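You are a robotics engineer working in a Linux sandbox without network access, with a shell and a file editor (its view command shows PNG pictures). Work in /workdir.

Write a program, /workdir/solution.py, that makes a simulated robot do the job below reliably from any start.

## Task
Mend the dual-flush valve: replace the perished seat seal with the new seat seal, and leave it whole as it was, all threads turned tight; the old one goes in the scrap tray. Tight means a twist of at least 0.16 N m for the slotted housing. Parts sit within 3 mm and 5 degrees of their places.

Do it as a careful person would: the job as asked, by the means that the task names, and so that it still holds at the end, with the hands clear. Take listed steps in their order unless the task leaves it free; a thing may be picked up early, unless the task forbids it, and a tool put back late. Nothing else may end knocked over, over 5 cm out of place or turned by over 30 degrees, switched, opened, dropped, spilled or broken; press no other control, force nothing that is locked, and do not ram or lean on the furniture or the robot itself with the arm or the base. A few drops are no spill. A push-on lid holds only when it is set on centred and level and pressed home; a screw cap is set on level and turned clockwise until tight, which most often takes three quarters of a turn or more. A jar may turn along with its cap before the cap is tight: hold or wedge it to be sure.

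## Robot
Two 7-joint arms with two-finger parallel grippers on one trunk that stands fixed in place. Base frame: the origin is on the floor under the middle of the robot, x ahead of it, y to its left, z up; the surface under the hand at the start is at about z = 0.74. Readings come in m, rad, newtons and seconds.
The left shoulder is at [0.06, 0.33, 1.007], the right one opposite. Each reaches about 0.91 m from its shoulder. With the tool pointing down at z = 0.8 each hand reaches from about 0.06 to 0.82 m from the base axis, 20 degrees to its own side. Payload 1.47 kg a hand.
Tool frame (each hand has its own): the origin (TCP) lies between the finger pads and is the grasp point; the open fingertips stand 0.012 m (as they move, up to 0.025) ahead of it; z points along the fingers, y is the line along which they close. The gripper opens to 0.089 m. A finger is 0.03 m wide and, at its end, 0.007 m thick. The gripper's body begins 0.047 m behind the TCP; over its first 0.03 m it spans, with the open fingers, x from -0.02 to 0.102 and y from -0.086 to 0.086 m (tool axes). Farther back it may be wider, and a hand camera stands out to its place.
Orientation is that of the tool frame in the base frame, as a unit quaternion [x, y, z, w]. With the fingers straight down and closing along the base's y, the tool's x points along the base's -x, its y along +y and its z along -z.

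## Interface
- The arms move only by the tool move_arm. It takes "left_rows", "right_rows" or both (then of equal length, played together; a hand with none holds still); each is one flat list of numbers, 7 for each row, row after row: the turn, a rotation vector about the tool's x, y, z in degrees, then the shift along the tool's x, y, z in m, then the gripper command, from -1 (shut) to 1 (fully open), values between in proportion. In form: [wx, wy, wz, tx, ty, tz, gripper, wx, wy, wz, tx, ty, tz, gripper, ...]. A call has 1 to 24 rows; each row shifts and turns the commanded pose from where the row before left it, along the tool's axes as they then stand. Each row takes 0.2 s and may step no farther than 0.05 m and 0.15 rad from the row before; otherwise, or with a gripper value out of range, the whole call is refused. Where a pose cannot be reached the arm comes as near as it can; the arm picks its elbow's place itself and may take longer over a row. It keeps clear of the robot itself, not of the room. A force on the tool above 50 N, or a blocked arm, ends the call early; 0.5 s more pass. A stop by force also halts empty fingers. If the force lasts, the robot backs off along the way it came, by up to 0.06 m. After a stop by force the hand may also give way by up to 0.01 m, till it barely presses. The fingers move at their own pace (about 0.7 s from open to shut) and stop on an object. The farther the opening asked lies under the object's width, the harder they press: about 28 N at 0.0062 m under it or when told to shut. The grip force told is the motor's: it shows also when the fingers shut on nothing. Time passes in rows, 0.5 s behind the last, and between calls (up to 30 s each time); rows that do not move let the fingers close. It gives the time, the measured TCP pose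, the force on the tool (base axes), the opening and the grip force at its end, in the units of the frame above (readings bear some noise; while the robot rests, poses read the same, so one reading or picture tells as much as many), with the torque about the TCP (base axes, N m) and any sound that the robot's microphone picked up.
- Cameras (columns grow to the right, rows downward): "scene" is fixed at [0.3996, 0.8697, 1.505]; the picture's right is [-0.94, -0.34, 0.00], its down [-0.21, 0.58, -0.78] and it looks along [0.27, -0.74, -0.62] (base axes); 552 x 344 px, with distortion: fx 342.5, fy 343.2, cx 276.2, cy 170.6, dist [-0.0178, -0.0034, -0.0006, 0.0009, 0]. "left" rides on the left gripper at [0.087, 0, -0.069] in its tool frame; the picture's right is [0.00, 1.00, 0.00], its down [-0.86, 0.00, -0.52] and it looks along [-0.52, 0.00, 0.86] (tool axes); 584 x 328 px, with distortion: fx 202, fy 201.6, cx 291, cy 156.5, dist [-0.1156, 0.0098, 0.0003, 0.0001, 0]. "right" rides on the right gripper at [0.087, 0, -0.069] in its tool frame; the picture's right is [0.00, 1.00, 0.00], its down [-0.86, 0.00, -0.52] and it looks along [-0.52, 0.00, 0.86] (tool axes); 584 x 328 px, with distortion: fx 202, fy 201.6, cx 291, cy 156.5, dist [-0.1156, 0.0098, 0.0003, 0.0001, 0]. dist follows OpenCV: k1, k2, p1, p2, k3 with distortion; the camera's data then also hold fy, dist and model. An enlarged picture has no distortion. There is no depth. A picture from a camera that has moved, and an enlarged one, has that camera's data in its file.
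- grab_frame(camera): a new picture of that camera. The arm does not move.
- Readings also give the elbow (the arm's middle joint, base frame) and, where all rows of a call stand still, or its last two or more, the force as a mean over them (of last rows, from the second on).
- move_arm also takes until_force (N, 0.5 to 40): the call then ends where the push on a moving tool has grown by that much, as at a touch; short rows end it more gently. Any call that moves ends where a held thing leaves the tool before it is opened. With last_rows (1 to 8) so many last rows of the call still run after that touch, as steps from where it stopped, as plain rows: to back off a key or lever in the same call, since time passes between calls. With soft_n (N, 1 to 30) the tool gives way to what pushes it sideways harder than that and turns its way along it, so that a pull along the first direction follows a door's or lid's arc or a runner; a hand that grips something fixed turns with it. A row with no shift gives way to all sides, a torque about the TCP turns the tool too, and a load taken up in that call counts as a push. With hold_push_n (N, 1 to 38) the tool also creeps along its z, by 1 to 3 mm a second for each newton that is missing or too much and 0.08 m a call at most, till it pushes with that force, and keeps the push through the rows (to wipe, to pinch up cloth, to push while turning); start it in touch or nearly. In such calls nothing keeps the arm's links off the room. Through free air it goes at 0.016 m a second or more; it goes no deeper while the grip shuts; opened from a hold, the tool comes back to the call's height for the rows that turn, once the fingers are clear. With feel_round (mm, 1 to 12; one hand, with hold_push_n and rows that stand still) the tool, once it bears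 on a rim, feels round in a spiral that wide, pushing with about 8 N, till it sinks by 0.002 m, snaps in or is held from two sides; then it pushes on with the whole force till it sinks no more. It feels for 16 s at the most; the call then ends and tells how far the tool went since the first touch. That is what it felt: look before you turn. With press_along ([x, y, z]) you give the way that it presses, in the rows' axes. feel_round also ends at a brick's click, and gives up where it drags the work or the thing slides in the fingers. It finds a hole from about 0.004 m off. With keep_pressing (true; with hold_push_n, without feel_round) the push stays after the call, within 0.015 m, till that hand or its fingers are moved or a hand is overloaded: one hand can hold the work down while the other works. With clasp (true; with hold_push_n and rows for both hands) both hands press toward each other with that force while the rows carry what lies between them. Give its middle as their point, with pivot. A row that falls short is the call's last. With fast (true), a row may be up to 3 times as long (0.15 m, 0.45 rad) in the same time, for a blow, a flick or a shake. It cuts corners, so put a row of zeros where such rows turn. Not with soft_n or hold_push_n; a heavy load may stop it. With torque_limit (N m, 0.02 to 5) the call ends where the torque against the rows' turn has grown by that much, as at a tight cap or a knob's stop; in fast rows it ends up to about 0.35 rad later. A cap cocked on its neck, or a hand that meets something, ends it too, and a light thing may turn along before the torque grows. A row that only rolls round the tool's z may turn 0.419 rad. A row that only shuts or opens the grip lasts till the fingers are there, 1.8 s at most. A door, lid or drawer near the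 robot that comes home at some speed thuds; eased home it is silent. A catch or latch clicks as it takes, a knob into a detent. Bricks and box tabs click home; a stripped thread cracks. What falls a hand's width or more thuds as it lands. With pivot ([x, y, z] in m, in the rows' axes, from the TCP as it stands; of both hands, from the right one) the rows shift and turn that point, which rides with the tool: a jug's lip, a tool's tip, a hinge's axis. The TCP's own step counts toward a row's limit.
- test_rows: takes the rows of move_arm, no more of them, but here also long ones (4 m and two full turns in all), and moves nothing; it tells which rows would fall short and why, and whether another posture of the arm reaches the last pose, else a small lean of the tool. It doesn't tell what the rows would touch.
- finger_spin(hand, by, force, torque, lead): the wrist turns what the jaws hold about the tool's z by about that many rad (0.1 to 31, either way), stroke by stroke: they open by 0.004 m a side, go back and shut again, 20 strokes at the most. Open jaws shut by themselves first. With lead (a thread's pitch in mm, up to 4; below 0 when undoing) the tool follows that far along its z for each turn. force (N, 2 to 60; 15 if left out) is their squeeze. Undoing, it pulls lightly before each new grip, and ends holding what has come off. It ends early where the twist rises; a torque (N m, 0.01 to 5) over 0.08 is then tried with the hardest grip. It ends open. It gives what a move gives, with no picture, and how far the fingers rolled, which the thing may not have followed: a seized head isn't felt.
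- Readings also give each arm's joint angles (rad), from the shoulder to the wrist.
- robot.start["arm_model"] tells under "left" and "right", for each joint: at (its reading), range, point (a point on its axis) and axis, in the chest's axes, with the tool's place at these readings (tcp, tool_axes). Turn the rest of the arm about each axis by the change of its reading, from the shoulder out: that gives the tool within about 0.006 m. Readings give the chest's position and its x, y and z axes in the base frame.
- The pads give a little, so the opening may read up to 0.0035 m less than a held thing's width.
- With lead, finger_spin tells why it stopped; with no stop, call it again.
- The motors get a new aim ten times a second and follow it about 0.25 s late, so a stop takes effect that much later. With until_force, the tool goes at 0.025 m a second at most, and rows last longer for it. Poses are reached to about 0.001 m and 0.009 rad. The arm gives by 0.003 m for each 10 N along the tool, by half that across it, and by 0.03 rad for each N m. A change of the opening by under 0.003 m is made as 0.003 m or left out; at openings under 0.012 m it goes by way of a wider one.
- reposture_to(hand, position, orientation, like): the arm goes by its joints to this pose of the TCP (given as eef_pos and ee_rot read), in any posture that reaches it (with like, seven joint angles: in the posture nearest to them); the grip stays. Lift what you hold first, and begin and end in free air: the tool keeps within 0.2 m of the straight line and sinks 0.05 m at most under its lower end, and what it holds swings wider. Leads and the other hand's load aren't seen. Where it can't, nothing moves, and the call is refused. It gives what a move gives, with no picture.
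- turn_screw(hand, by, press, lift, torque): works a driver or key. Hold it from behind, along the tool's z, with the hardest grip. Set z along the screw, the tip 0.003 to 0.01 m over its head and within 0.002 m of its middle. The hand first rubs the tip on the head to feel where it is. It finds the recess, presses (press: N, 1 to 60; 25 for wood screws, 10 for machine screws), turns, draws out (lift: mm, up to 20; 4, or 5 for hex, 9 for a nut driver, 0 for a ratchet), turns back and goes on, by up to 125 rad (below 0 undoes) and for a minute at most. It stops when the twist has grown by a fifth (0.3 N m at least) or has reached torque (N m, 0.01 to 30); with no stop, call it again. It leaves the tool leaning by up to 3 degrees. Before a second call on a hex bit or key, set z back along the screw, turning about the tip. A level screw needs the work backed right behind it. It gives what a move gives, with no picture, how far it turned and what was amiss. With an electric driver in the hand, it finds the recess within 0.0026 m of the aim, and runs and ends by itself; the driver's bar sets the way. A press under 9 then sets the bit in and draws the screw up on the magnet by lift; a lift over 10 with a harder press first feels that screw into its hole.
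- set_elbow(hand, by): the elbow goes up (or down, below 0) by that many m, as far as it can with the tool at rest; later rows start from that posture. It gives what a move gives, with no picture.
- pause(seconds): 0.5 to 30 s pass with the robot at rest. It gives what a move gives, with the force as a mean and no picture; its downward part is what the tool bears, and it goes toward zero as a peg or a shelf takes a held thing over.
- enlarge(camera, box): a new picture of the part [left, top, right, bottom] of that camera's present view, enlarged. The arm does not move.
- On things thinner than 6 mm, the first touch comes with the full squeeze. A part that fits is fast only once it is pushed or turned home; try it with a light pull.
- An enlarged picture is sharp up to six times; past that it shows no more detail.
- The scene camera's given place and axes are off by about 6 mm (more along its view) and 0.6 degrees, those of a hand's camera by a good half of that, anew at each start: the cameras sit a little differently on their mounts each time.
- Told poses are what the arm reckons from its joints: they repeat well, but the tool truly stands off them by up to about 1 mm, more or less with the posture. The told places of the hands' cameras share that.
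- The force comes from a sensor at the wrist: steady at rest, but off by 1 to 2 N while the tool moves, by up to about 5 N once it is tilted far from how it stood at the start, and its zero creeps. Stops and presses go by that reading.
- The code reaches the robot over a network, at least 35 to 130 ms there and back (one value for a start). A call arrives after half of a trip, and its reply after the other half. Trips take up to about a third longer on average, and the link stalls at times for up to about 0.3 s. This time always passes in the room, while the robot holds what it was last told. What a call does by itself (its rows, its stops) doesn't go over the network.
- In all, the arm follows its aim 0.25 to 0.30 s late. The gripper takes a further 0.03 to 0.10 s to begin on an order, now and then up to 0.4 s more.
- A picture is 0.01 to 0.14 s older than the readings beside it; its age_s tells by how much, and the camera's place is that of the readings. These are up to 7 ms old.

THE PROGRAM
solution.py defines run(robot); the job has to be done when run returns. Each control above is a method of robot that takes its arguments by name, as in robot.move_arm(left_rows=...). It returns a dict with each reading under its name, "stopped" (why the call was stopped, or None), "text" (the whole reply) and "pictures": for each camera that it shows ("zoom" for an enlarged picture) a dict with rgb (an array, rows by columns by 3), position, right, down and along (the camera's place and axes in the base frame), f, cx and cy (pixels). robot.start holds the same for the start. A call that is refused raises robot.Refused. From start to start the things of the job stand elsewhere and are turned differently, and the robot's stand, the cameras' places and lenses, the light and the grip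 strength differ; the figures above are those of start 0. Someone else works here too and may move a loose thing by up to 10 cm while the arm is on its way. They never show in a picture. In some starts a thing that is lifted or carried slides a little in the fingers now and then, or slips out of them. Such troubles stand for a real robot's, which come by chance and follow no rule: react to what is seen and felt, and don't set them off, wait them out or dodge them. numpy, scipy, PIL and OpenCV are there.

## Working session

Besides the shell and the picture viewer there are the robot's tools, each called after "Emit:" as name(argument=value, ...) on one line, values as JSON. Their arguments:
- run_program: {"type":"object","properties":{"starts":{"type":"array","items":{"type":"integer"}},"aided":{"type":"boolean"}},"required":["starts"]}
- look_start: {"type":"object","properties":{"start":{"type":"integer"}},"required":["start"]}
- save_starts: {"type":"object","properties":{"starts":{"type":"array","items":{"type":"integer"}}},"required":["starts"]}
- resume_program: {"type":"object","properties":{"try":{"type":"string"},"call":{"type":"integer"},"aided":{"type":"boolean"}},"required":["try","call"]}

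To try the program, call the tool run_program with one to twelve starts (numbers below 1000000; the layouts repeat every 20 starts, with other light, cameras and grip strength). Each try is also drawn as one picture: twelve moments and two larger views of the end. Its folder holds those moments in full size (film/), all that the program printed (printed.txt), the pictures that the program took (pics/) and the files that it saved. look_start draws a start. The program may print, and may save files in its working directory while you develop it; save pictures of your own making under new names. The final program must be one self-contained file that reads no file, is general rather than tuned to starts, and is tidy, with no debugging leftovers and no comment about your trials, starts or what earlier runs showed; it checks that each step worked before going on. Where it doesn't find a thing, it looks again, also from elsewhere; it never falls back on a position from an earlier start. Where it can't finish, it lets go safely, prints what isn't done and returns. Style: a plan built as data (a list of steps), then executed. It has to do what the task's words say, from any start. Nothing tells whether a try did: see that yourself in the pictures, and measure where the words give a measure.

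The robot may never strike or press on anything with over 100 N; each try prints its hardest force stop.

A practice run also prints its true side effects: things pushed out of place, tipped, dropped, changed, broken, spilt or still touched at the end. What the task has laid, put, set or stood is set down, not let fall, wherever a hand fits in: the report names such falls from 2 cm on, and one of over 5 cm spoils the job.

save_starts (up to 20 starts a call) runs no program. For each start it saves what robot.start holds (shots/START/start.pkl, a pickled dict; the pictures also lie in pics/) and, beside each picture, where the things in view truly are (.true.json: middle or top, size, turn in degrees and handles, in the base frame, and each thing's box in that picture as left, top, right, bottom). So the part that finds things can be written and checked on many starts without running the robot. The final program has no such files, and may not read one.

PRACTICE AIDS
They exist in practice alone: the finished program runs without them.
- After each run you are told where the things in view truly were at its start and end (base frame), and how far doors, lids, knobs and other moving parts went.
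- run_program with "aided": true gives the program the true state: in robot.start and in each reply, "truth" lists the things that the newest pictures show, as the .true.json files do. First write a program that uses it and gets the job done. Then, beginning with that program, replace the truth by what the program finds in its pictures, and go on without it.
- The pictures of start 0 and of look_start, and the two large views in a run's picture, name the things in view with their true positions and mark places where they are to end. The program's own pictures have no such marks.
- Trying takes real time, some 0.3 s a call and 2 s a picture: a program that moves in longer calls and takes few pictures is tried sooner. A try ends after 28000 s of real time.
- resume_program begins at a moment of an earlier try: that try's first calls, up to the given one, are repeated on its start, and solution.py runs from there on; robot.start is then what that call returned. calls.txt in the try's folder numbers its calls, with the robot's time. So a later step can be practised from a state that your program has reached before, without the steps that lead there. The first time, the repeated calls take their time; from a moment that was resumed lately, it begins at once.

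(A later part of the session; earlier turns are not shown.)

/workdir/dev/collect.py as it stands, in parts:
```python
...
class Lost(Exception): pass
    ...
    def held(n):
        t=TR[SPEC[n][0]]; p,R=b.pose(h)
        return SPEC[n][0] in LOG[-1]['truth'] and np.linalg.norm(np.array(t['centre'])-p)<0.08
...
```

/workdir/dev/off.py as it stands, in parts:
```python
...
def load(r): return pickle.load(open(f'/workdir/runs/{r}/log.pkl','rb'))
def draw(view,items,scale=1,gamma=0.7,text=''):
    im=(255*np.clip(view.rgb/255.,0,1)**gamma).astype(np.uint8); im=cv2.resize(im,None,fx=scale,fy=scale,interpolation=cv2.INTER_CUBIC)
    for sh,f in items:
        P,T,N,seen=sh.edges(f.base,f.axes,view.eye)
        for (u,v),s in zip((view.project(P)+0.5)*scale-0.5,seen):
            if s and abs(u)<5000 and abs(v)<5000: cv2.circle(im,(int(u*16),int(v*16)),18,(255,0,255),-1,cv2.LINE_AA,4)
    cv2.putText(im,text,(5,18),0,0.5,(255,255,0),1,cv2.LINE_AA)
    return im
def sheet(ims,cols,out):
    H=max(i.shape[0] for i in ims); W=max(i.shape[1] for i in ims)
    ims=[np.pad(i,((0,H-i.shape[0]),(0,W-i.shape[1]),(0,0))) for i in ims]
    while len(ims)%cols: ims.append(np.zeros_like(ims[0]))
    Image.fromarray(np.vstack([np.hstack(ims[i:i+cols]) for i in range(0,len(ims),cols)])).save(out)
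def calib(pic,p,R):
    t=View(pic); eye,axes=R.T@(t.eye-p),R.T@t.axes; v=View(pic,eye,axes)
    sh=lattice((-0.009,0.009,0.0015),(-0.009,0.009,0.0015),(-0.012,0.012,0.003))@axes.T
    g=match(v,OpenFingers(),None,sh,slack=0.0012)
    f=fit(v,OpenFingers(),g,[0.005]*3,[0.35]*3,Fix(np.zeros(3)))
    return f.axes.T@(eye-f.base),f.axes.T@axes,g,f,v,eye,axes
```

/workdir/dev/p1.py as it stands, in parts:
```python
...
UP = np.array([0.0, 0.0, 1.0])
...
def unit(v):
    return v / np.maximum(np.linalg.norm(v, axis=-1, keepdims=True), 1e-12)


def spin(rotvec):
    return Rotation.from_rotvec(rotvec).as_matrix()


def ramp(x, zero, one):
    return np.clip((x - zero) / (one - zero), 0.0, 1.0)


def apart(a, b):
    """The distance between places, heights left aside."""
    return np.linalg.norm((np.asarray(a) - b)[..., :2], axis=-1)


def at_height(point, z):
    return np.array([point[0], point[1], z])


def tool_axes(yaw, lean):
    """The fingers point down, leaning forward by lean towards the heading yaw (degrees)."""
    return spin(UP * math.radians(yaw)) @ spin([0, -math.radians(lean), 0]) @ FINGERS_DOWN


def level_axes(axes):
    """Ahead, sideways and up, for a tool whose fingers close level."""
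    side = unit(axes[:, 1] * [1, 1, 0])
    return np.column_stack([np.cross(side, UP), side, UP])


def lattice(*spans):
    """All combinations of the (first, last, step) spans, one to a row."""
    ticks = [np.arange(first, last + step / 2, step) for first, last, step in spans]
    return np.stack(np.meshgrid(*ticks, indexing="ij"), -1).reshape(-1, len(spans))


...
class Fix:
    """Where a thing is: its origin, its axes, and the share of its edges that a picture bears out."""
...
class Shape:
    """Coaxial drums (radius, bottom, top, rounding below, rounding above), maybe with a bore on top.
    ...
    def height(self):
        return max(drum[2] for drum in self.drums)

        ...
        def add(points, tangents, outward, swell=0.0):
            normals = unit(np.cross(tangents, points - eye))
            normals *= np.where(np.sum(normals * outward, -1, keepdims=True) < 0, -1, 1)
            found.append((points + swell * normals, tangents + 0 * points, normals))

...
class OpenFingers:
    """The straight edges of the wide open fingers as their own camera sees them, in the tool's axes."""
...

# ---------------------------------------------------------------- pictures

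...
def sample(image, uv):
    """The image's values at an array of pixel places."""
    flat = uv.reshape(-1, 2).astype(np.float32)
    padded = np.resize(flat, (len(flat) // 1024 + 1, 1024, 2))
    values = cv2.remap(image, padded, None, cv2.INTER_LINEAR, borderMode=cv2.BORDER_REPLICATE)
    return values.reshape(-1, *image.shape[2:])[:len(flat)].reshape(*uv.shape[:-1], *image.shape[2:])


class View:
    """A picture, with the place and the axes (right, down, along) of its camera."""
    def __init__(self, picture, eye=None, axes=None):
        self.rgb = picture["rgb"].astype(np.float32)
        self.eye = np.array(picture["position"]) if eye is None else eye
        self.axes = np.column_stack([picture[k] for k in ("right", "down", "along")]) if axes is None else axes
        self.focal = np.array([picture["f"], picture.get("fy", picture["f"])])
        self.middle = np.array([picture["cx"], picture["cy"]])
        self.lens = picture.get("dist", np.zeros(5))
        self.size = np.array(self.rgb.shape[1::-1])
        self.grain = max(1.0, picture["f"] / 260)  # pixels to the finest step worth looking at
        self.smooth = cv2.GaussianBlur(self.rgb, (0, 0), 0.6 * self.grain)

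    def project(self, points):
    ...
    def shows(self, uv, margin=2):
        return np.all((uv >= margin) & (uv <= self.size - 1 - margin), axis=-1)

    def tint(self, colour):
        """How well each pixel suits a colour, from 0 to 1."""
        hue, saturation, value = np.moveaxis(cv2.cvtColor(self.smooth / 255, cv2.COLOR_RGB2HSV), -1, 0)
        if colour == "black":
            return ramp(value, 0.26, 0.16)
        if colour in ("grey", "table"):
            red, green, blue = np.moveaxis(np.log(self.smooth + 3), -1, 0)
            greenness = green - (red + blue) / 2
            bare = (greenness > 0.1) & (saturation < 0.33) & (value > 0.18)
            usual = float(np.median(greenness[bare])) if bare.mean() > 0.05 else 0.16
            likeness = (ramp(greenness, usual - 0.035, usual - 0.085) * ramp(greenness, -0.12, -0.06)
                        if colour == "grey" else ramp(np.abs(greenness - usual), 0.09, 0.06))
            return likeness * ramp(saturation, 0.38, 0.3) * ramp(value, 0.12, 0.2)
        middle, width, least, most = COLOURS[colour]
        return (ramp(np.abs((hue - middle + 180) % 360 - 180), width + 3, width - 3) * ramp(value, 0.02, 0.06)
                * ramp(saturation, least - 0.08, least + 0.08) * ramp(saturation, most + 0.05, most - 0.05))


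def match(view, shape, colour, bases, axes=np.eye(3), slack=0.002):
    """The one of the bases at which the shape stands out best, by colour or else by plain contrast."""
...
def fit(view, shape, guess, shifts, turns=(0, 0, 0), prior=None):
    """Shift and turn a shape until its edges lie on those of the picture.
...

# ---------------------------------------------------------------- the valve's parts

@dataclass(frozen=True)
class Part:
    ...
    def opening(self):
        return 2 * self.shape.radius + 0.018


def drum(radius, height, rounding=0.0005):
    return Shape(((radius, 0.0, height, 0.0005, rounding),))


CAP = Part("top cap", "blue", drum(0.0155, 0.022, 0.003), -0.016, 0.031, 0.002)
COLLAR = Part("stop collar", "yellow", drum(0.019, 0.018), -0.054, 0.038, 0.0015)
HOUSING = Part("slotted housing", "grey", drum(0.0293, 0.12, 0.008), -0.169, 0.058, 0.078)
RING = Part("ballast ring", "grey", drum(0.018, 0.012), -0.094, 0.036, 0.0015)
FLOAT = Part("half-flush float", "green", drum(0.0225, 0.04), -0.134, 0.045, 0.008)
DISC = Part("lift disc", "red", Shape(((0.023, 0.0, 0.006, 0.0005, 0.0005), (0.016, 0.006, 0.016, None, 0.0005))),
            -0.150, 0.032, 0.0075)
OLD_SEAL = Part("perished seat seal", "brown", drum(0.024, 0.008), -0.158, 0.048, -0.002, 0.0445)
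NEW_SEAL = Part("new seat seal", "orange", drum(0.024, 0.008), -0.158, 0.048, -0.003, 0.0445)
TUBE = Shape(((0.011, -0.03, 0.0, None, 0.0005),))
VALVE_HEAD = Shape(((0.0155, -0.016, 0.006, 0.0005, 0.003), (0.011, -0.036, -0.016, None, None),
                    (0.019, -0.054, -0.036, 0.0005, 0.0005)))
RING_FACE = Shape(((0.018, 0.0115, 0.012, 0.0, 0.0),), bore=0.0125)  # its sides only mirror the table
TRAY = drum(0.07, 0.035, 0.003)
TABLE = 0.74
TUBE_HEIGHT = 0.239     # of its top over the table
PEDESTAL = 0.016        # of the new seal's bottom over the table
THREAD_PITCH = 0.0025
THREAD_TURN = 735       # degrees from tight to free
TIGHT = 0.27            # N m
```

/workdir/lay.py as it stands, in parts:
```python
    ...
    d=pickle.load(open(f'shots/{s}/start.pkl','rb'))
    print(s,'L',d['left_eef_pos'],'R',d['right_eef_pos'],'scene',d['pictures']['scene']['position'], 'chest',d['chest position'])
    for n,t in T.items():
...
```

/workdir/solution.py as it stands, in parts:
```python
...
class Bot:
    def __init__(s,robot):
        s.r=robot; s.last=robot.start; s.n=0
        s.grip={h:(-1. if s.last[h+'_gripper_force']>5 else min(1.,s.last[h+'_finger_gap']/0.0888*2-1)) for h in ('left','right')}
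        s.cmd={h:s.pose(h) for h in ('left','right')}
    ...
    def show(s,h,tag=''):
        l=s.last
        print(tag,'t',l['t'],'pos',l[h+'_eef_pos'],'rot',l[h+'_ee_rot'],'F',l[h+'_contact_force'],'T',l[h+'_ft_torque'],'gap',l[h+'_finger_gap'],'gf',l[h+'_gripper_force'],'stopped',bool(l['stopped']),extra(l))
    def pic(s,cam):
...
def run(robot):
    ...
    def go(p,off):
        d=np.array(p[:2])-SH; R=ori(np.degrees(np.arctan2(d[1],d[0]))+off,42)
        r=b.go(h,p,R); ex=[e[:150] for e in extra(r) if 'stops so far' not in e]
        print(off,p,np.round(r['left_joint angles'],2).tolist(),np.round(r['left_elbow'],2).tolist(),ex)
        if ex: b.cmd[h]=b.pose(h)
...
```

View /tmp/a.png

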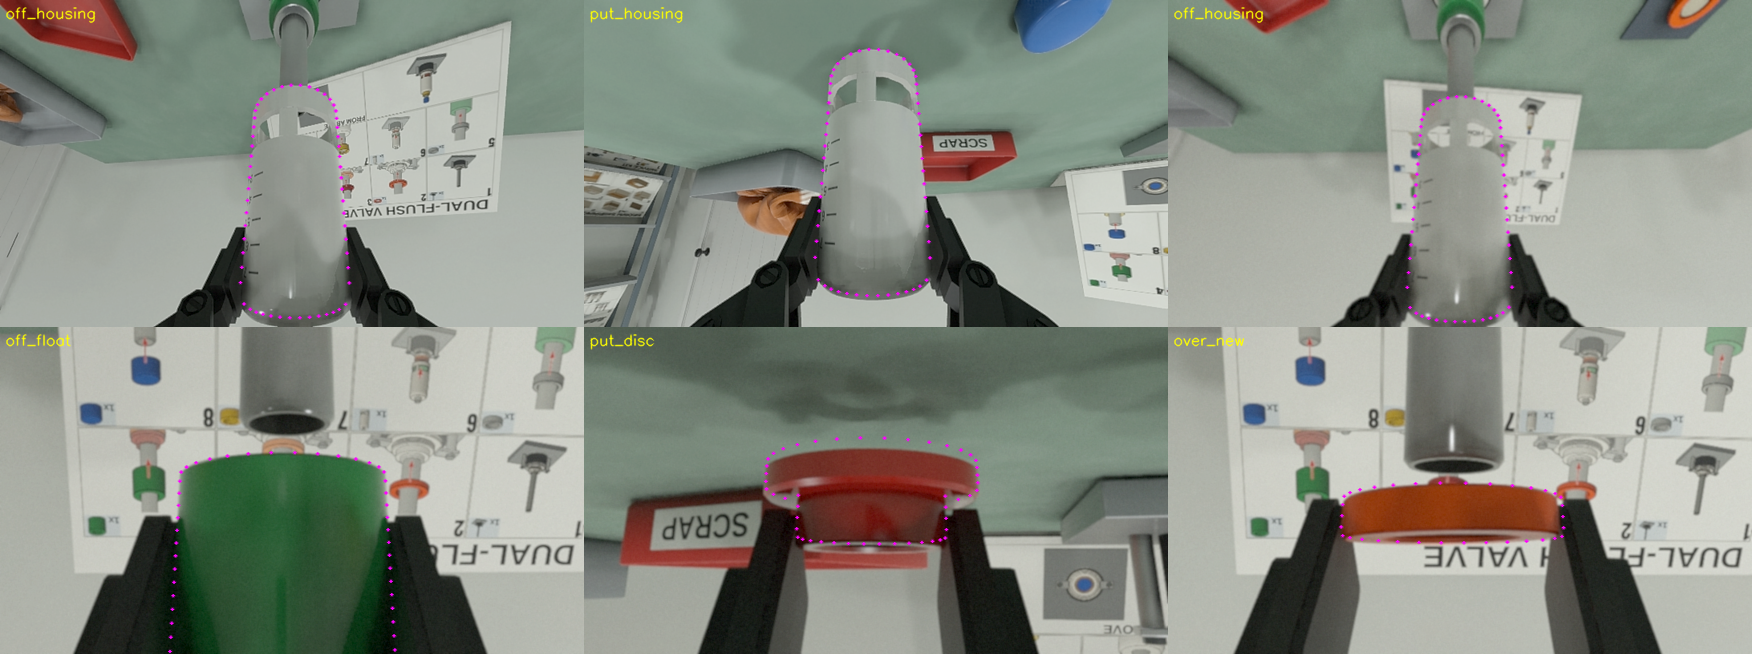

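```bash
cd /workdir; cat > dev/t9.py <<'E'
from off import *
D=[]
for r in ('014_start13','014_start6'):
    L=load(r); l=[l for l in L if l['tag']=='fingers'][0]; e,A,g,f,v,e0,A0=calib(l['pic'],*l['pose'])
    for l in L:
        if l['tag'] not in('off_housing','put_housing','parked_housing','before_housing','on_housing'): continue
        p,R=l['pose']; v=View(l['pic'],p+R@e,R@A); F=level_axes(R); t=l['truth'][HOUSING.name]
        B=np.array(t['centre'])-0.06*UP
        if l['tag'][:2] in('of','pu','on'): B-=R[:,1]*((B-p)@R[:,1])
        D.append((v,B,F,l['tag'],t['tilt']))
print([(d[3],d[4]) for d in D])
for rad in (0.029,0.0293,0.0296):
  for rd in (0.002,0.004,0.006,0.008):
    sh=drum(rad,0.12,rd); o=[fit(v,sh,Fix(B,F),[0.003,0.001,0.003],[0.5,4,0]) for v,B,F,_,_ in D]
    E=np.array([np.r_[F.T@(f.base-B)*1e3,np.degrees(F.T@f.axis)[0],f.quality] for f,(v,B,F,_,_) in zip(o,D)])
    print(rad,rd,E.mean(0).round(2),E.std(0).round(2))
sh=drum(0.0293,0.12,0.005)
sheet([draw(v,[(sh,fit(v,sh,Fix(B,F),[0.003,0.001,0.003],[0.5,4,0]))],3)[:,520:1200] for v,B,F,_,_ in D[:4]],4,'/tmp/a.png')
E
python3 dev/t9.py
```

```text
[('before_housing', 0), ('on_housing', 1), ('off_housing', 1), ('put_housing', 1), ('parked_housing', 0), ('before_housing', 0), ('on_housing', 0), ('off_housing', 0), ('put_housing', 0), ('parked_housing', 0)]
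0.029 0.002 [-1.14 -0.48 -0.51  1.08  0.71] [0.66 0.3  0.82 0.98 0.09]
0.029 0.004 [-1.32 -0.51 -0.03  0.88  0.75] [0.76 0.29 0.75 0.91 0.08]
0.029 0.006 [-1.48 -0.49  0.37  0.87  0.77] [1.15 0.3  0.6  1.04 0.13]
0.029 0.008 [-1.32 -0.46  0.44  0.67  0.74] [1.11 0.28 0.68 0.85 0.15]
0.0293 0.002 [-0.83 -0.57 -0.69  1.38  0.74] [0.59 0.26 1.17 0.82 0.07]
0.0293 0.004 [-1.04 -0.55 -0.17  1.22  0.74] [0.75 0.24 1.04 0.72 0.09]
0.0293 0.006 [-1.16 -0.54  0.2   1.25  0.75] [1.07 0.28 0.87 0.94 0.13]
0.0293 0.008 [-0.72 -0.53  0.01  0.89  0.69] [0.77 0.29 0.43 0.82 0.14]
0.0296 0.002 [-0.7  -0.55 -0.74  1.87  0.71] [0.55 0.25 1.65 0.72 0.07]
0.0296 0.004 [-0.73 -0.5  -0.34  1.55  0.71] [0.72 0.27 1.4  0.6  0.09]
0.0296 0.006 [-0.88 -0.48  0.2   1.64  0.7 ] [0.93 0.29 1.27 0.64 0.14]
0.0296 0.008 [-0.22 -0.52  0.02  0.91  0.69] [0.76 0.29 1.13 1.09 0.16]
```

View /tmp/a.png

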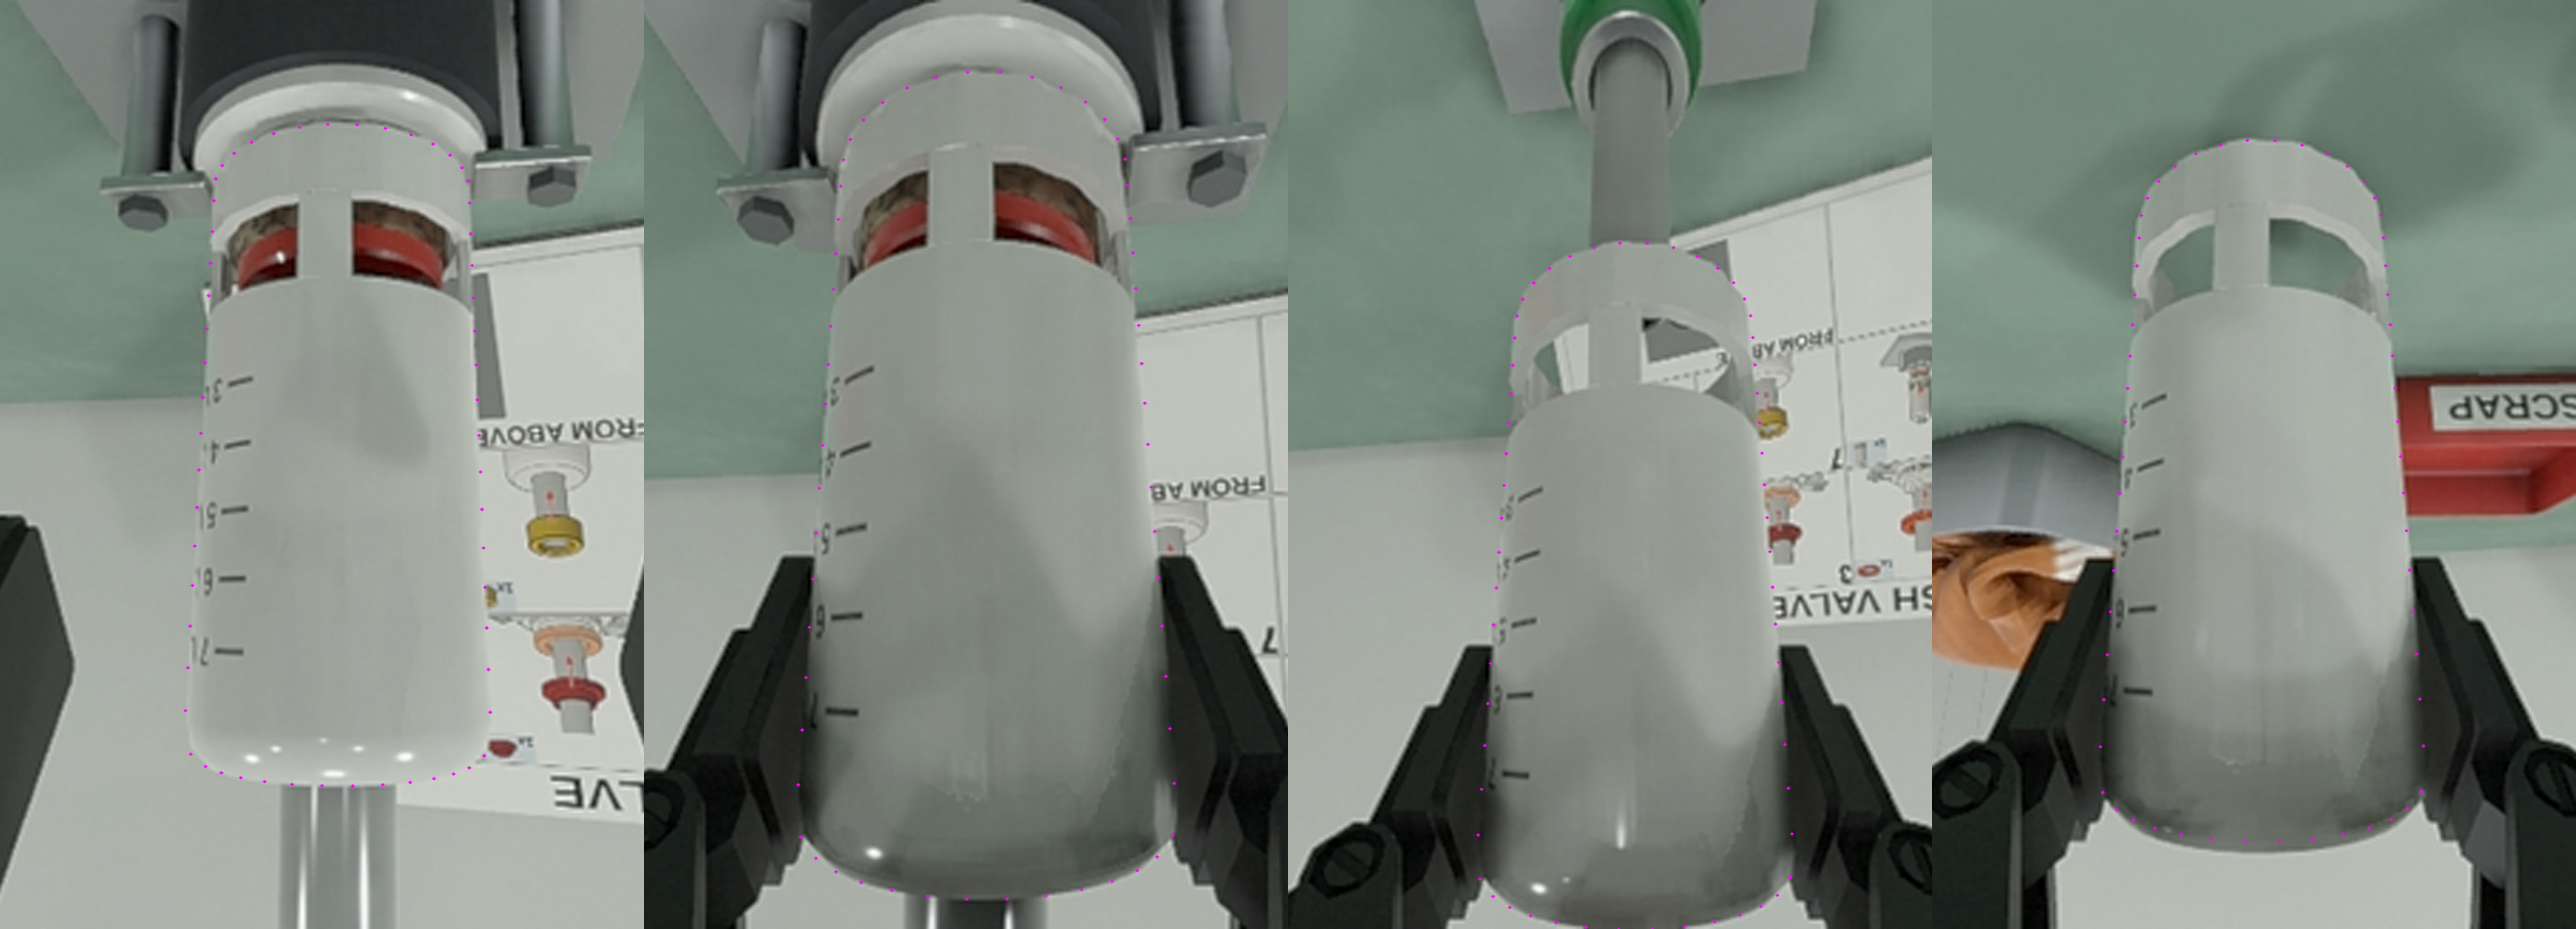

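```bash
cd /workdir; python3 - <<'E'
s=open('dev/p1.py').read()
s=s.replace('''HOUSING = Part("slotted housing", "grey", drum(0.0293, 0.12, 0.008), -0.169, 0.058, 0.078)''',
'''HOUSING = Part("slotted housing", "grey", Shape(((0.029, 0.034, 0.12, None, 0.0055), (0.0296, 0.0, 0.018, 0.0, None))),
               -0.169, 0.058, 0.078)''')
s=s.replace('''        if colour == "black":
            return ramp(value, 0.26, 0.16)
''','')
s=s.replace('''

# ---------------------------------------------------------------- the valve's parts''','''

def best_fit(view, shape, guess, shifts, turns=(0, 0, 0), prior=None):
    """The best of several fits begun a little apart, since a highlight can draw one astray."""
    nudges = np.array([[0, 0, 0], [0, 0, 0.002], [0, 0, -0.002], [0.003, 0, 0], [-0.003, 0, 0]])
    fits = [fit(view, shape, Fix(guess.base + guess.axes @ nudge, guess.axes), shifts, turns, prior or guess)
            for nudge in nudges]
    return max(fits, key=lambda found: found.quality - 0.03 * (found is not fits[0]))


# ---------------------------------------------------------------- the valve's parts''')
open('dev/p1.py','w').write(s)
E
cat > dev/p2.py <<'E'


# ---------------------------------------------------------------- the arms

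FULL_GAP = 0.0888
PAD = 0.015             # half a finger's width
LEAN = 42               # degrees: the gripper's body clears the tube, and its camera the table
SWING = 16              # degrees by which a hand heads outward, away from its wrist's stop
SWINGS = (16, 8, 26, 36, 46, 58, 72, 0, -12, -25)
FAST, BRISK, SLOW = 0.04, 0.005, 0.0025     # m a row
EASY_POSTURE = [1.2, -0.5, -0.45, 1.7, -0.25, 1.9, -2.4]


class Mishap(Exception):
    """Something went wrong that another try may put right."""


def fingertips(gap):
    """How far the fingertips stand ahead of the TCP at this opening."""
    return float(np.interp(gap, [0.022, 0.036, 0.046, 0.058, 0.07, FULL_GAP],
                           [0.025, 0.0246, 0.0236, 0.0217, 0.019, 0.0123]))


def hand_balls(gap):
    """Balls (x, y, z, radius) in the tool's axes that cover the fingers, the gripper's body and its camera."""
    tip, y = fingertips(gap), gap / 2
    half = np.array([[-0.01, y + 0.004, tip - 0.005, 0.006], [0.01, y + 0.004, tip - 0.005, 0.006],
                     [-0.009, y + 0.007, tip - 0.025, 0.008], [0.009, y + 0.007, tip - 0.025, 0.008],
                     [0.0, y + 0.012, -0.03, 0.016], [0.0, 0.055, -0.07, 0.026],
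                     [0.087, 0.015, -0.076, 0.016], [0.087, 0.04, -0.076, 0.016],
                     [0.045, 0.015, -0.09, 0.02], [0.0, 0.015, -0.1, 0.036], [0.0, 0.0, -0.17, 0.048]])
    return np.concatenate([half, half * [1, -1, 1, 1]])


def pinch_place(part, base, axes):
    """Where the TCP is when the fingers' lowest corner is on the part's axis at its pinch height."""
    return base + part.pinch * UP - axes @ [PAD, 0, fingertips(part.width)]


class Arm:
    """One arm with its gripper and camera. Moves are reckoned from where it last reported to be."""

    def __init__(self, robot, side):
        self.robot, self.side, self.reading = robot, side, robot.start
        self.outward = 1 if side == "left" else -1
        chest_axes = np.array(robot.start["chest axes"])
        self.shoulder = robot.start["chest position"] + robot.start["arm_model"][side]["point"][0] @ chest_axes
        self.opening = FULL_GAP
        self.frame = robot.start["pictures"][side]
        told = View(self.frame)
        self.mount = self.axes.T @ (told.eye - self.position), self.axes.T @ told.axes

    def read(self, name):
        return np.array(self.reading[f"{self.side}_{name}"])

    @property
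    def position(self):
        return self.read("eef_pos")

    @property
    def axes(self):
        return Rotation.from_quat(self.read("ee_rot")).as_matrix()

    @property
    def ahead(self):
        return level_axes(self.axes)[:, 0]

    @property
    def gap(self):
        return float(self.read("finger_gap"))

    def facing(self, point, lean, swing=SWING):
        x, y, _ = point - self.shoulder
        return tool_axes(math.degrees(math.atan2(y, x)) + self.outward * swing, lean)

    def rows(self, stops, pace, turn_pace=0.13):
        rows, position, axes = [], self.position, self.axes
        for goal, goal_axes in stops:
            turn = Rotation.from_matrix(axes.T @ goal_axes).as_rotvec()
            count = max(1, math.ceil(max(np.linalg.norm(goal - position) / pace, np.linalg.norm(turn) / turn_pace)))
            for _ in range(count):
                rows.append([*np.degrees(turn / count), *((goal - position) @ axes / count)])
                axes = axes @ spin(turn / count)
            position = goal
        return rows

    def packed(self, rows):
        grip = min(1.0, 2 * self.opening / FULL_GAP - 1)
        return {f"{self.side}_rows": [float(number) for row in rows for number in (*row, grip)]}

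    def reaches(self, *stops):
        return self.robot.test_rows(**self.packed(self.rows(stops, 1.0, 1.5)))["every row is in reach"] is True

    def play(self, rows, **limit):
        """Run the rows; True if the force or torque limit ended them."""
        for first in range(0, len(rows), 24):
            self.reading = self.robot.move_arm(**self.packed(rows[first:first + 24]), **limit)
            why = self.reading["stopped"]
            if why and limit and ("as was asked" in why or "torque" in why):
                return True
            if why or "out of reach" in self.reading["text"]:
                raise Mishap(why or "a pose was out of reach")
        return False

    def move(self, *stops, pace=FAST):
        self.play(self.rows(stops, pace))

    def shift(self, step, pace=FAST):
        self.move((self.position + step, self.axes), pace=pace)

    def feel(self, step, force, pace=BRISK):
        """Shift until done or until something pushes back with this force; True if something did."""
        return self.play(self.rows([(self.position + step, self.axes)], pace), until_force=force)

    def creep(self, goal, force=6, pace=BRISK):
        """Go to a place close to things, along a way that should be free."""
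        for _ in range(2):
            if not self.feel(goal - self.position, force, pace):
                return
        raise Mishap("something is in the hand's way")

    def roll(self, degrees, pace=20, lead=0.0, **limit):
        """Turn about the tool's z, advancing by lead for each turn; True if the limit ended it."""
        count = math.ceil(abs(degrees) / pace)
        return self.play([[0, 0, degrees / count, 0, 0, lead * degrees / count / 360]] * count if count else [], **limit)

    def set_opening(self, opening):
        self.opening = opening
        self.play([[0.0] * 6])

    def reposture(self, position, axes):
        try:
            self.reading = self.robot.reposture_to(hand=self.side, position=position.tolist(), like=EASY_POSTURE,
                                                   orientation=Rotation.from_matrix(axes).as_quat().tolist())
        except self.robot.Refused as refusal:
            raise Mishap(f"no posture to be had: {refusal}") from refusal

    def view(self, picture):
        eye, axes = self.mount
        return View(picture, self.position + self.axes @ eye, self.axes @ axes)

    def look(self, at=None, radius=None):
        """A whole picture, or an enlarged one of a ball of this radius round a point."""
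        if at is not None:
            whole = self.view(self.frame)
            half = whole.size / whole.size[1] * whole.focal[0] * radius / max((at - whole.eye) @ whole.axes[:, 2], 0.05)
            if half[1] < 0.45 * whole.size[1]:
                middle = np.clip(whole.project(at), half, whole.size - half)
                box = [int(round(edge)) for edge in (*(middle - half), *(middle + half))]
                return self.view(self.robot.enlarge(camera=self.side, box=box)["pictures"]["zoom"])
        return self.view(self.robot.grab_frame(camera=self.side)["pictures"][self.side])

    def calibrate(self):
        """Learn how the camera truly sits from where it sees its own open fingers; True if it did."""
        self.set_opening(FULL_GAP)
        eye, axes = self.mount
        picture = self.look(self.position + self.axes @ [0, 0, -0.003], 0.04).picture
        view, fingers = View(picture, eye, axes), OpenFingers()
        shifts = lattice((-0.0105, 0.0105, 0.0015), (-0.0105, 0.0105, 0.0015), (-0.015, 0.015, 0.0025)) @ axes.T
        guess = match(view, fingers, None, shifts, slack=0.001)
        found = fit(view, fingers, guess, [0.005] * 3, [0.35] * 3, Fix(np.zeros(3)))
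        if found.quality > 0.7:
            self.mount = found.axes.T @ (eye - found.base), found.axes.T @ axes
        return found.quality > 0.7


# ---------------------------------------------------------------- the job

@dataclass(frozen=True)
class Post:
    """An upright cylinder that stands for something to keep clear of."""
    place: np.ndarray
    radius: float
    top: float
    bears: bool = False     # things may lie on it


def clearance(balls, posts):
    """The least distance between any of the balls (x, y, z, radius) and any of the posts."""
    gaps = [np.maximum(apart(balls, np.append(post.place, 0)) - post.radius, balls[..., 2] - post.top) - balls[..., 3]
            for post in posts]
    return np.min(gaps, axis=(0, -1))


def placed_balls(gap, position, axes):
    balls = hand_balls(gap)
    return np.column_stack([position + balls[:, :3] @ axes.T, balls[:, 3]])


class Job:
    """What is known about the bench, and the actions that the plan is made of."""

    def __init__(self, robot):
        self.robot = robot
        self.arms = [Arm(robot, side) for side in ("left", "right")]
        self.arm = self.main = self.arms[0]
        self.calibrated = set()
        self.table = TABLE
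        self.tube = self.tray = self.board = self.bench_view = None
        self.on_tube = {part: part.seat for part in (CAP, COLLAR, HOUSING, RING, FLOAT, DISC, OLD_SEAL)}
        self.lying = {}         # parts off the valve: where each was last seen
        self.held = self.hold = None    # the part in the hand, and its place in the tool's axes
        self.wound = 0.0        # degrees by which the wrist is rolled over the housing

    # -------- getting about

    def safe_height(self):
        """The TCP's height at which the hand and what it holds pass over everything."""
        return self.table + TUBE_HEIGHT + 0.066 + (max(self.held.pinch, 0.0) if self.held else 0.0)

    def rise(self):
        if self.arm.position[2] < self.safe_height() - 0.005:
            self.arm.move((at_height(self.arm.position, self.safe_height()), self.arm.axes))

    def above(self, position):
        return at_height(position, max(position[2], self.safe_height()))

    def travel(self, position, axes):
        """Go over everything to a place above this one."""
        self.rise()
        if self.arm.reaches((self.above(position), axes)):
            self.arm.move((self.above(position), axes))
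        else:
            self.arm.shift(0.06 * UP)
            self.arm.reposture(self.above(position) + 0.06 * UP, axes)
            self.arm.move((self.above(position), axes))

    def descend(self, position):
        """Go straight down, gently from the height of the tallest loose part on."""
        gentle = position[2] + min(0.13, max(0.02, self.table + 0.17 - position[2]))
        gentle = max(gentle, self.safe_height() - 0.13) if self.held else gentle
        if self.arm.position[2] > gentle:
            self.arm.move((at_height(position, gentle), self.arm.axes))
        self.arm.creep(position, 8)

    def rest(self, arm):
        """Put an arm away at its own side."""
        position = at_height(arm.shoulder + [0.3, 0.1 * arm.outward, 0], self.table + 0.43)
        axes = arm.facing(position, 0, 25)
        if arm.position[2] < position[2] - 0.08:
            arm.move((at_height(arm.position, max(arm.position[2], self.safe_height())), arm.axes))
        if arm.read("joint angles")[6] < 0 and arm.reaches((position, axes)):
            arm.move((position, axes))
        else:
            arm.reposture(position, axes)

    def use(self, arm):
        """Work with this arm from now on."""
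        if arm is not self.arm:
            self.rest(self.arm)
            self.arm = arm
        for step in ([0, 0, 0], [-0.04, 0.05, 0], [0.08, 0.0, 0.0]):
            if arm not in self.calibrated:
                arm.shift(np.array(step) * [1, -arm.outward, 1])
                if arm.calibrate():
                    self.calibrated.add(arm)
        if arm not in self.calibrated:
            raise Mishap("the camera can't make out its own fingers")

    def use_best_for(self, point):
        """Take the other arm only where the main one reaches badly and it reaches both this and the valve."""
        def strain(arm):
            return max(apart(arm.shoulder, point), apart(arm.shoulder, self.tube), 1.22 - apart(arm.shoulder, point))
        self.use(self.main if strain(self.main) < 0.84 else min(self.arms, key=strain))

    def overlook(self, point, radius=None):
        """Look down on a point from the safe height."""
        arm = self.arm
        out = unit((point - arm.shoulder) * [1, 1, 0])
        distance = apart(point, arm.shoulder)
        position = self.above(arm.shoulder * [1, 1, 0] + out * np.clip(distance - 0.1, 0.38, 0.62))
        slope = math.degrees(math.atan2(position[2] + 0.04 - point[2], (point - position) @ out + 0.1))
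        self.travel(position, arm.facing(point, np.clip(76 - slope, 0, LEAN), 10))
        return arm.look(point if radius else None, radius)

    def lookouts(self, around):
        """Points to look down on, one after the other, until the whole bench has been seen."""
        points = lattice((0.4, 0.66, 0.26), (-0.5, 0.5, 0.25), (self.table, self.table, 1))
        for point in sorted(points, key=lambda point: apart(point, around)):
            arm = self.arm
            if not self.held and apart(point, arm.shoulder) > 0.9:
                self.use(min(self.arms, key=lambda arm: apart(point, arm.shoulder)))
            yield self.overlook(point)

    # -------- keeping clear

    def posts(self, but=None):
        posts = [Post(self.tube, 0.114, self.table + 0.013, True), Post(self.tube, 0.06, self.table + 0.073),
                 Post(self.tube, 0.03 if HOUSING in self.on_tube else 0.012, self.tube[2]),
                 Post(self.tray, 0.092, self.table + 0.036, True), Post(self.board, 0.083, self.table + 0.025, True)]
        return posts + [Post(fix.base, part.shape.radius, fix.base[2] + part.shape.height)
                        for part, fix in self.lying.items() if part is not but]

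    def approach(self, part, base, lean=LEAN):
        """The tool's axes with which the hand has room, and the arm reach, to pinch a part that stands here."""
        posts = [post for post in self.posts(part) if not (post.bears and apart(post.place, base) < post.radius)]
        options = []
        for order, swing in enumerate(SWINGS):
            axes = self.arm.facing(base, lean, swing)
            position = pinch_place(part, base, axes)
            room = clearance(placed_balls(part.opening, position, axes), posts)
            if room > 0.002:
                options.append((0.001 * order - min(room, 0.02), position, axes))
        self.rise()
        for _ in range(2):
            for _, position, axes in sorted(options, key=lambda option: option[0]):
                if self.arm.reaches((self.above(position), axes), (position, axes)):
                    return axes
            if options:
                self.arm.shift(0.06 * UP)
                self.arm.reposture(self.arm.position, self.arm.axes)
        raise Mishap(f"the hand can't get at the place of the {part.name}")

    def free_spot(self, part):
        """A bare place on the table near the valve that is in the way of nothing."""
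        arm, posts = self.arm, self.posts(part)
        spots = at_height(self.tube, self.table) + lattice((-0.32, -0.08, 0.02), (-0.46, 0.46, 0.02), (0, 0, 1))
        spots = spots[np.abs(apart(spots, arm.shoulder) - 0.6) < 0.14]
        rim = self.bench_view.project(spots[:, None] + lattice((-0.06, 0.06, 0.02), (-0.04, 0.04, 0.02), (0, 0, 1)))
        bare = np.mean(sample(self.bench_view.tint("table"), rim) * self.bench_view.shows(rim), -1)
        visits = [(other, fix.base, 0.0) for other, fix in self.lying.items() if other is not part]
        visits += [(OLD_SEAL, self.tray, 0.0)] + [(OLD_SEAL, self.tube + OLD_SEAL.seat * UP, back) for back in (0, 0.06)]
        hands = []
        for other, base, back in visits:
            axes = arm.facing(base, LEAN)
            hands.append(placed_balls(other.opening, pinch_place(other, base, axes) - back * level_axes(axes)[:, 0], axes))

        def cost(spot):
            axes = arm.facing(spot, LEAN)
            rooms = (clearance(placed_balls(part.opening, pinch_place(part, spot, axes), axes), posts),
                     clearance(np.concatenate(hands), [Post(spot, part.shape.radius, spot[2] + part.shape.height)]),
                     min(apart(spot, post.place) - post.radius for post in posts) - part.shape.radius - 0.035)
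            wanted = 0.08 if part is HOUSING else 0.04
            return apart(spot, self.tube) + sum(4 * max(0, wanted - room) + 40 * max(0, 0.015 - room) for room in rooms)

        if not np.any(bare > 0.85):
            raise Mishap("no bare place on the table is to be seen")
        return min(spots[bare > 0.85], key=cost)

    # -------- finding things

    def bench_grid(self, z, around=None, radius=0.14, step=0.003):
        if around is None:
            return lattice((0.15, 0.95, 0.004), (-0.85, 0.85, 0.004), (z, z, 1))
        return at_height(around, z) + lattice((-radius, radius, step), (-radius, radius, step), (0, 0, 1))

    def spot_valve(self, view):
        """The tube's top, from a blue cap with a yellow collar under it; None if the view has none."""
        tops = self.bench_grid(self.table + TUBE_HEIGHT)
        collars = tops + (COLLAR.seat + 0.01) * UP + COLLAR.shape.radius * unit((view.eye - tops) * [1, 1, 0])
        yellow = cv2.dilate(view.tint(COLLAR.colour), np.ones((5, 5)))
        tops = tops[sample(yellow, view.project(collars)) > 0.5]
        found = len(tops) and match(view, CAP.shape, CAP.colour, tops + CAP.seat * UP, slack=0.004)
        return found.base - CAP.seat * UP if found and found.quality > 0.55 else None

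    def spot_tray(self, view, around=None):
        """The middle of the scrap tray; None if the view doesn't show it whole."""
        found = match(view, TRAY, "red", self.bench_grid(self.table, around, 0.16, 0.006), slack=0.02)
        points = self.bench_grid(self.table + TRAY.height / 2, found.base, 0.13, 0.002)
        red = (sample(view.tint("red"), view.project(points)) > 0.5).astype(np.uint8).reshape(131, 131)
        count, labels = cv2.connectedComponents(cv2.morphologyEx(red, cv2.MORPH_CLOSE, np.ones((3, 3))))
        if found.quality < 0.6 or count < 2:
            return None
        tray = points[labels.ravel() == 1 + np.bincount(labels.ravel())[1:].argmax(), :2]
        middle, sides, _ = cv2.minAreaRect((tray * 1000).astype(np.float32))
        return np.array([middle[0] / 1000, middle[1] / 1000, self.table]) if 105 < min(sides) < 175 else None

    def spot_part(self, view, part, around=None):
        """Where a part stands on the bench, roughly; None if the view doesn't show it."""
        level = self.table + (PEDESTAL if part is NEW_SEAL else 0.0)
        grid = self.bench_grid(level, around)
        if self.tube is not None:
            grid = grid[apart(grid, self.tube) > 0.045]
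        found = match(view, RING_FACE if part is RING else part.shape, part.colour, grid, slack=0.003)
        return found if found.quality > 0.55 else None

    def first_seen(self, spot, views, what):
        for view in views:
            found = spot(view)
            if found is not None:
                return found
        raise Mishap(f"the {what} is nowhere to be seen")

    def views_from(self, first_views, around):
        yield from first_views
        yield from self.lookouts(around)

    def find_tray(self):
        def views():
            yield self.overlook(self.tray)
            yield from self.lookouts(self.tray)
        self.tray = self.first_seen(self.spot_tray, views(), "scrap tray")

    def find_lying(self, part):
        """Look for a part round where it was last seen, then all over the bench."""
        last = self.lying[part].base
        self.use_best_for(last)
        self.arm.opening = FULL_GAP
        found = self.spot_part(self.overlook(last, 0.14), part, last)
        self.lying[part] = found or self.first_seen(lambda view: self.spot_part(view, part), self.lookouts(last), part.name)

    def measure(self, part, near):
        """Where exactly a part stands that is close before the hand; None if it isn't there."""
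        view = self.arm.look(near + part.shape.height / 2 * UP, 0.022 + 0.6 * part.shape.height + 0.006)
        frame, shape = level_axes(self.arm.axes), RING_FACE if part is RING else part.shape
        grid = near + lattice((-0.016, 0.016, 0.002), (-0.016, 0.016, 0.002), (0, 0, 1)) @ frame.T
        guess = match(view, shape, part.colour, grid, frame)
        found = best_fit(view, Shape(shape.drums), guess, [0.006, 0.005, 0.003])
        return found if guess.quality > 0.35 and found.quality > 0.5 else None

    def measure_on_tube(self, part, reach=0.008):
        """Where a part sits on the tube, seen from the hand's place before it; None if it isn't there."""
        seat, frame = self.tube + part.seat * UP, level_axes(self.arm.axes)
        view = self.arm.look(seat + (part.shape.height + reach) / 2 * UP, 0.03 + (part.shape.height + reach) / 2)
        grid = seat + lattice((0, 0, 1), (-0.002, 0.002, 0.001), (-0.003, reach, 0.001)) @ frame.T
        guess = match(view, part.shape, None if part.colour == "grey" else part.colour, grid, frame, 0.0015)
        found = best_fit(view, part.shape, guess, [0.001, 0.0015, 0.003], [3, 3, 0], Fix(at_height(seat, guess.base[2]), frame))
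        return found if guess.quality > 0.4 and found.quality > 0.5 else None

    def gauge(self):
        """Measure how the held part sits in the fingers; gives the picture."""
        arm, part = self.arm, self.held
        expected = Fix(arm.position + arm.axes @ self.hold.base, level_axes(arm.axes))
        view = arm.look(expected.base + (part.shape.height / 2 - 0.008) * UP, 0.028 + 0.45 * part.shape.height)
        shape = drum(min(arm.gap, part.width) / 2 + 0.0003, part.shape.height) if part.squeeze else part.shape
        grid = expected.base + lattice((0, 0, 1), (0, 0, 1), (-0.016, 0.008, 0.0005))
        guess = match(view, shape, None if part.colour == "grey" else part.colour, grid, expected.axes, 0.0012)
        found = best_fit(view, shape, guess, [0.001 if part.squeeze else 0.003, 0.0004, 0.006], [0.5, 5, 0], expected)
        if guess.quality < 0.25 or found.quality < 0.35 or not (part.squeeze or abs(arm.gap - part.width) < 0.003):
            raise Mishap(f"the {part.name} isn't seen in the fingers")
        self.hold = Fix(arm.axes.T @ (found.base - arm.position), arm.axes.T @ found.axes, found.quality)
        return view

    # -------- taking and leaving parts

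    def close_on(self, part, base):
        arm = self.arm
        arm.set_opening(part.squeeze)
        if abs(arm.gap - part.width) > (0.005 if part.squeeze else 0.002):
            arm.set_opening(part.opening)
            raise Mishap(f"the fingers missed the {part.name}")
        self.held = part
        self.hold = Fix(arm.axes.T @ (base - arm.position) * [1, 0, 1], arm.axes.T @ level_axes(arm.axes))
        self.on_tube.pop(part, None)
        self.lying.pop(part, None)

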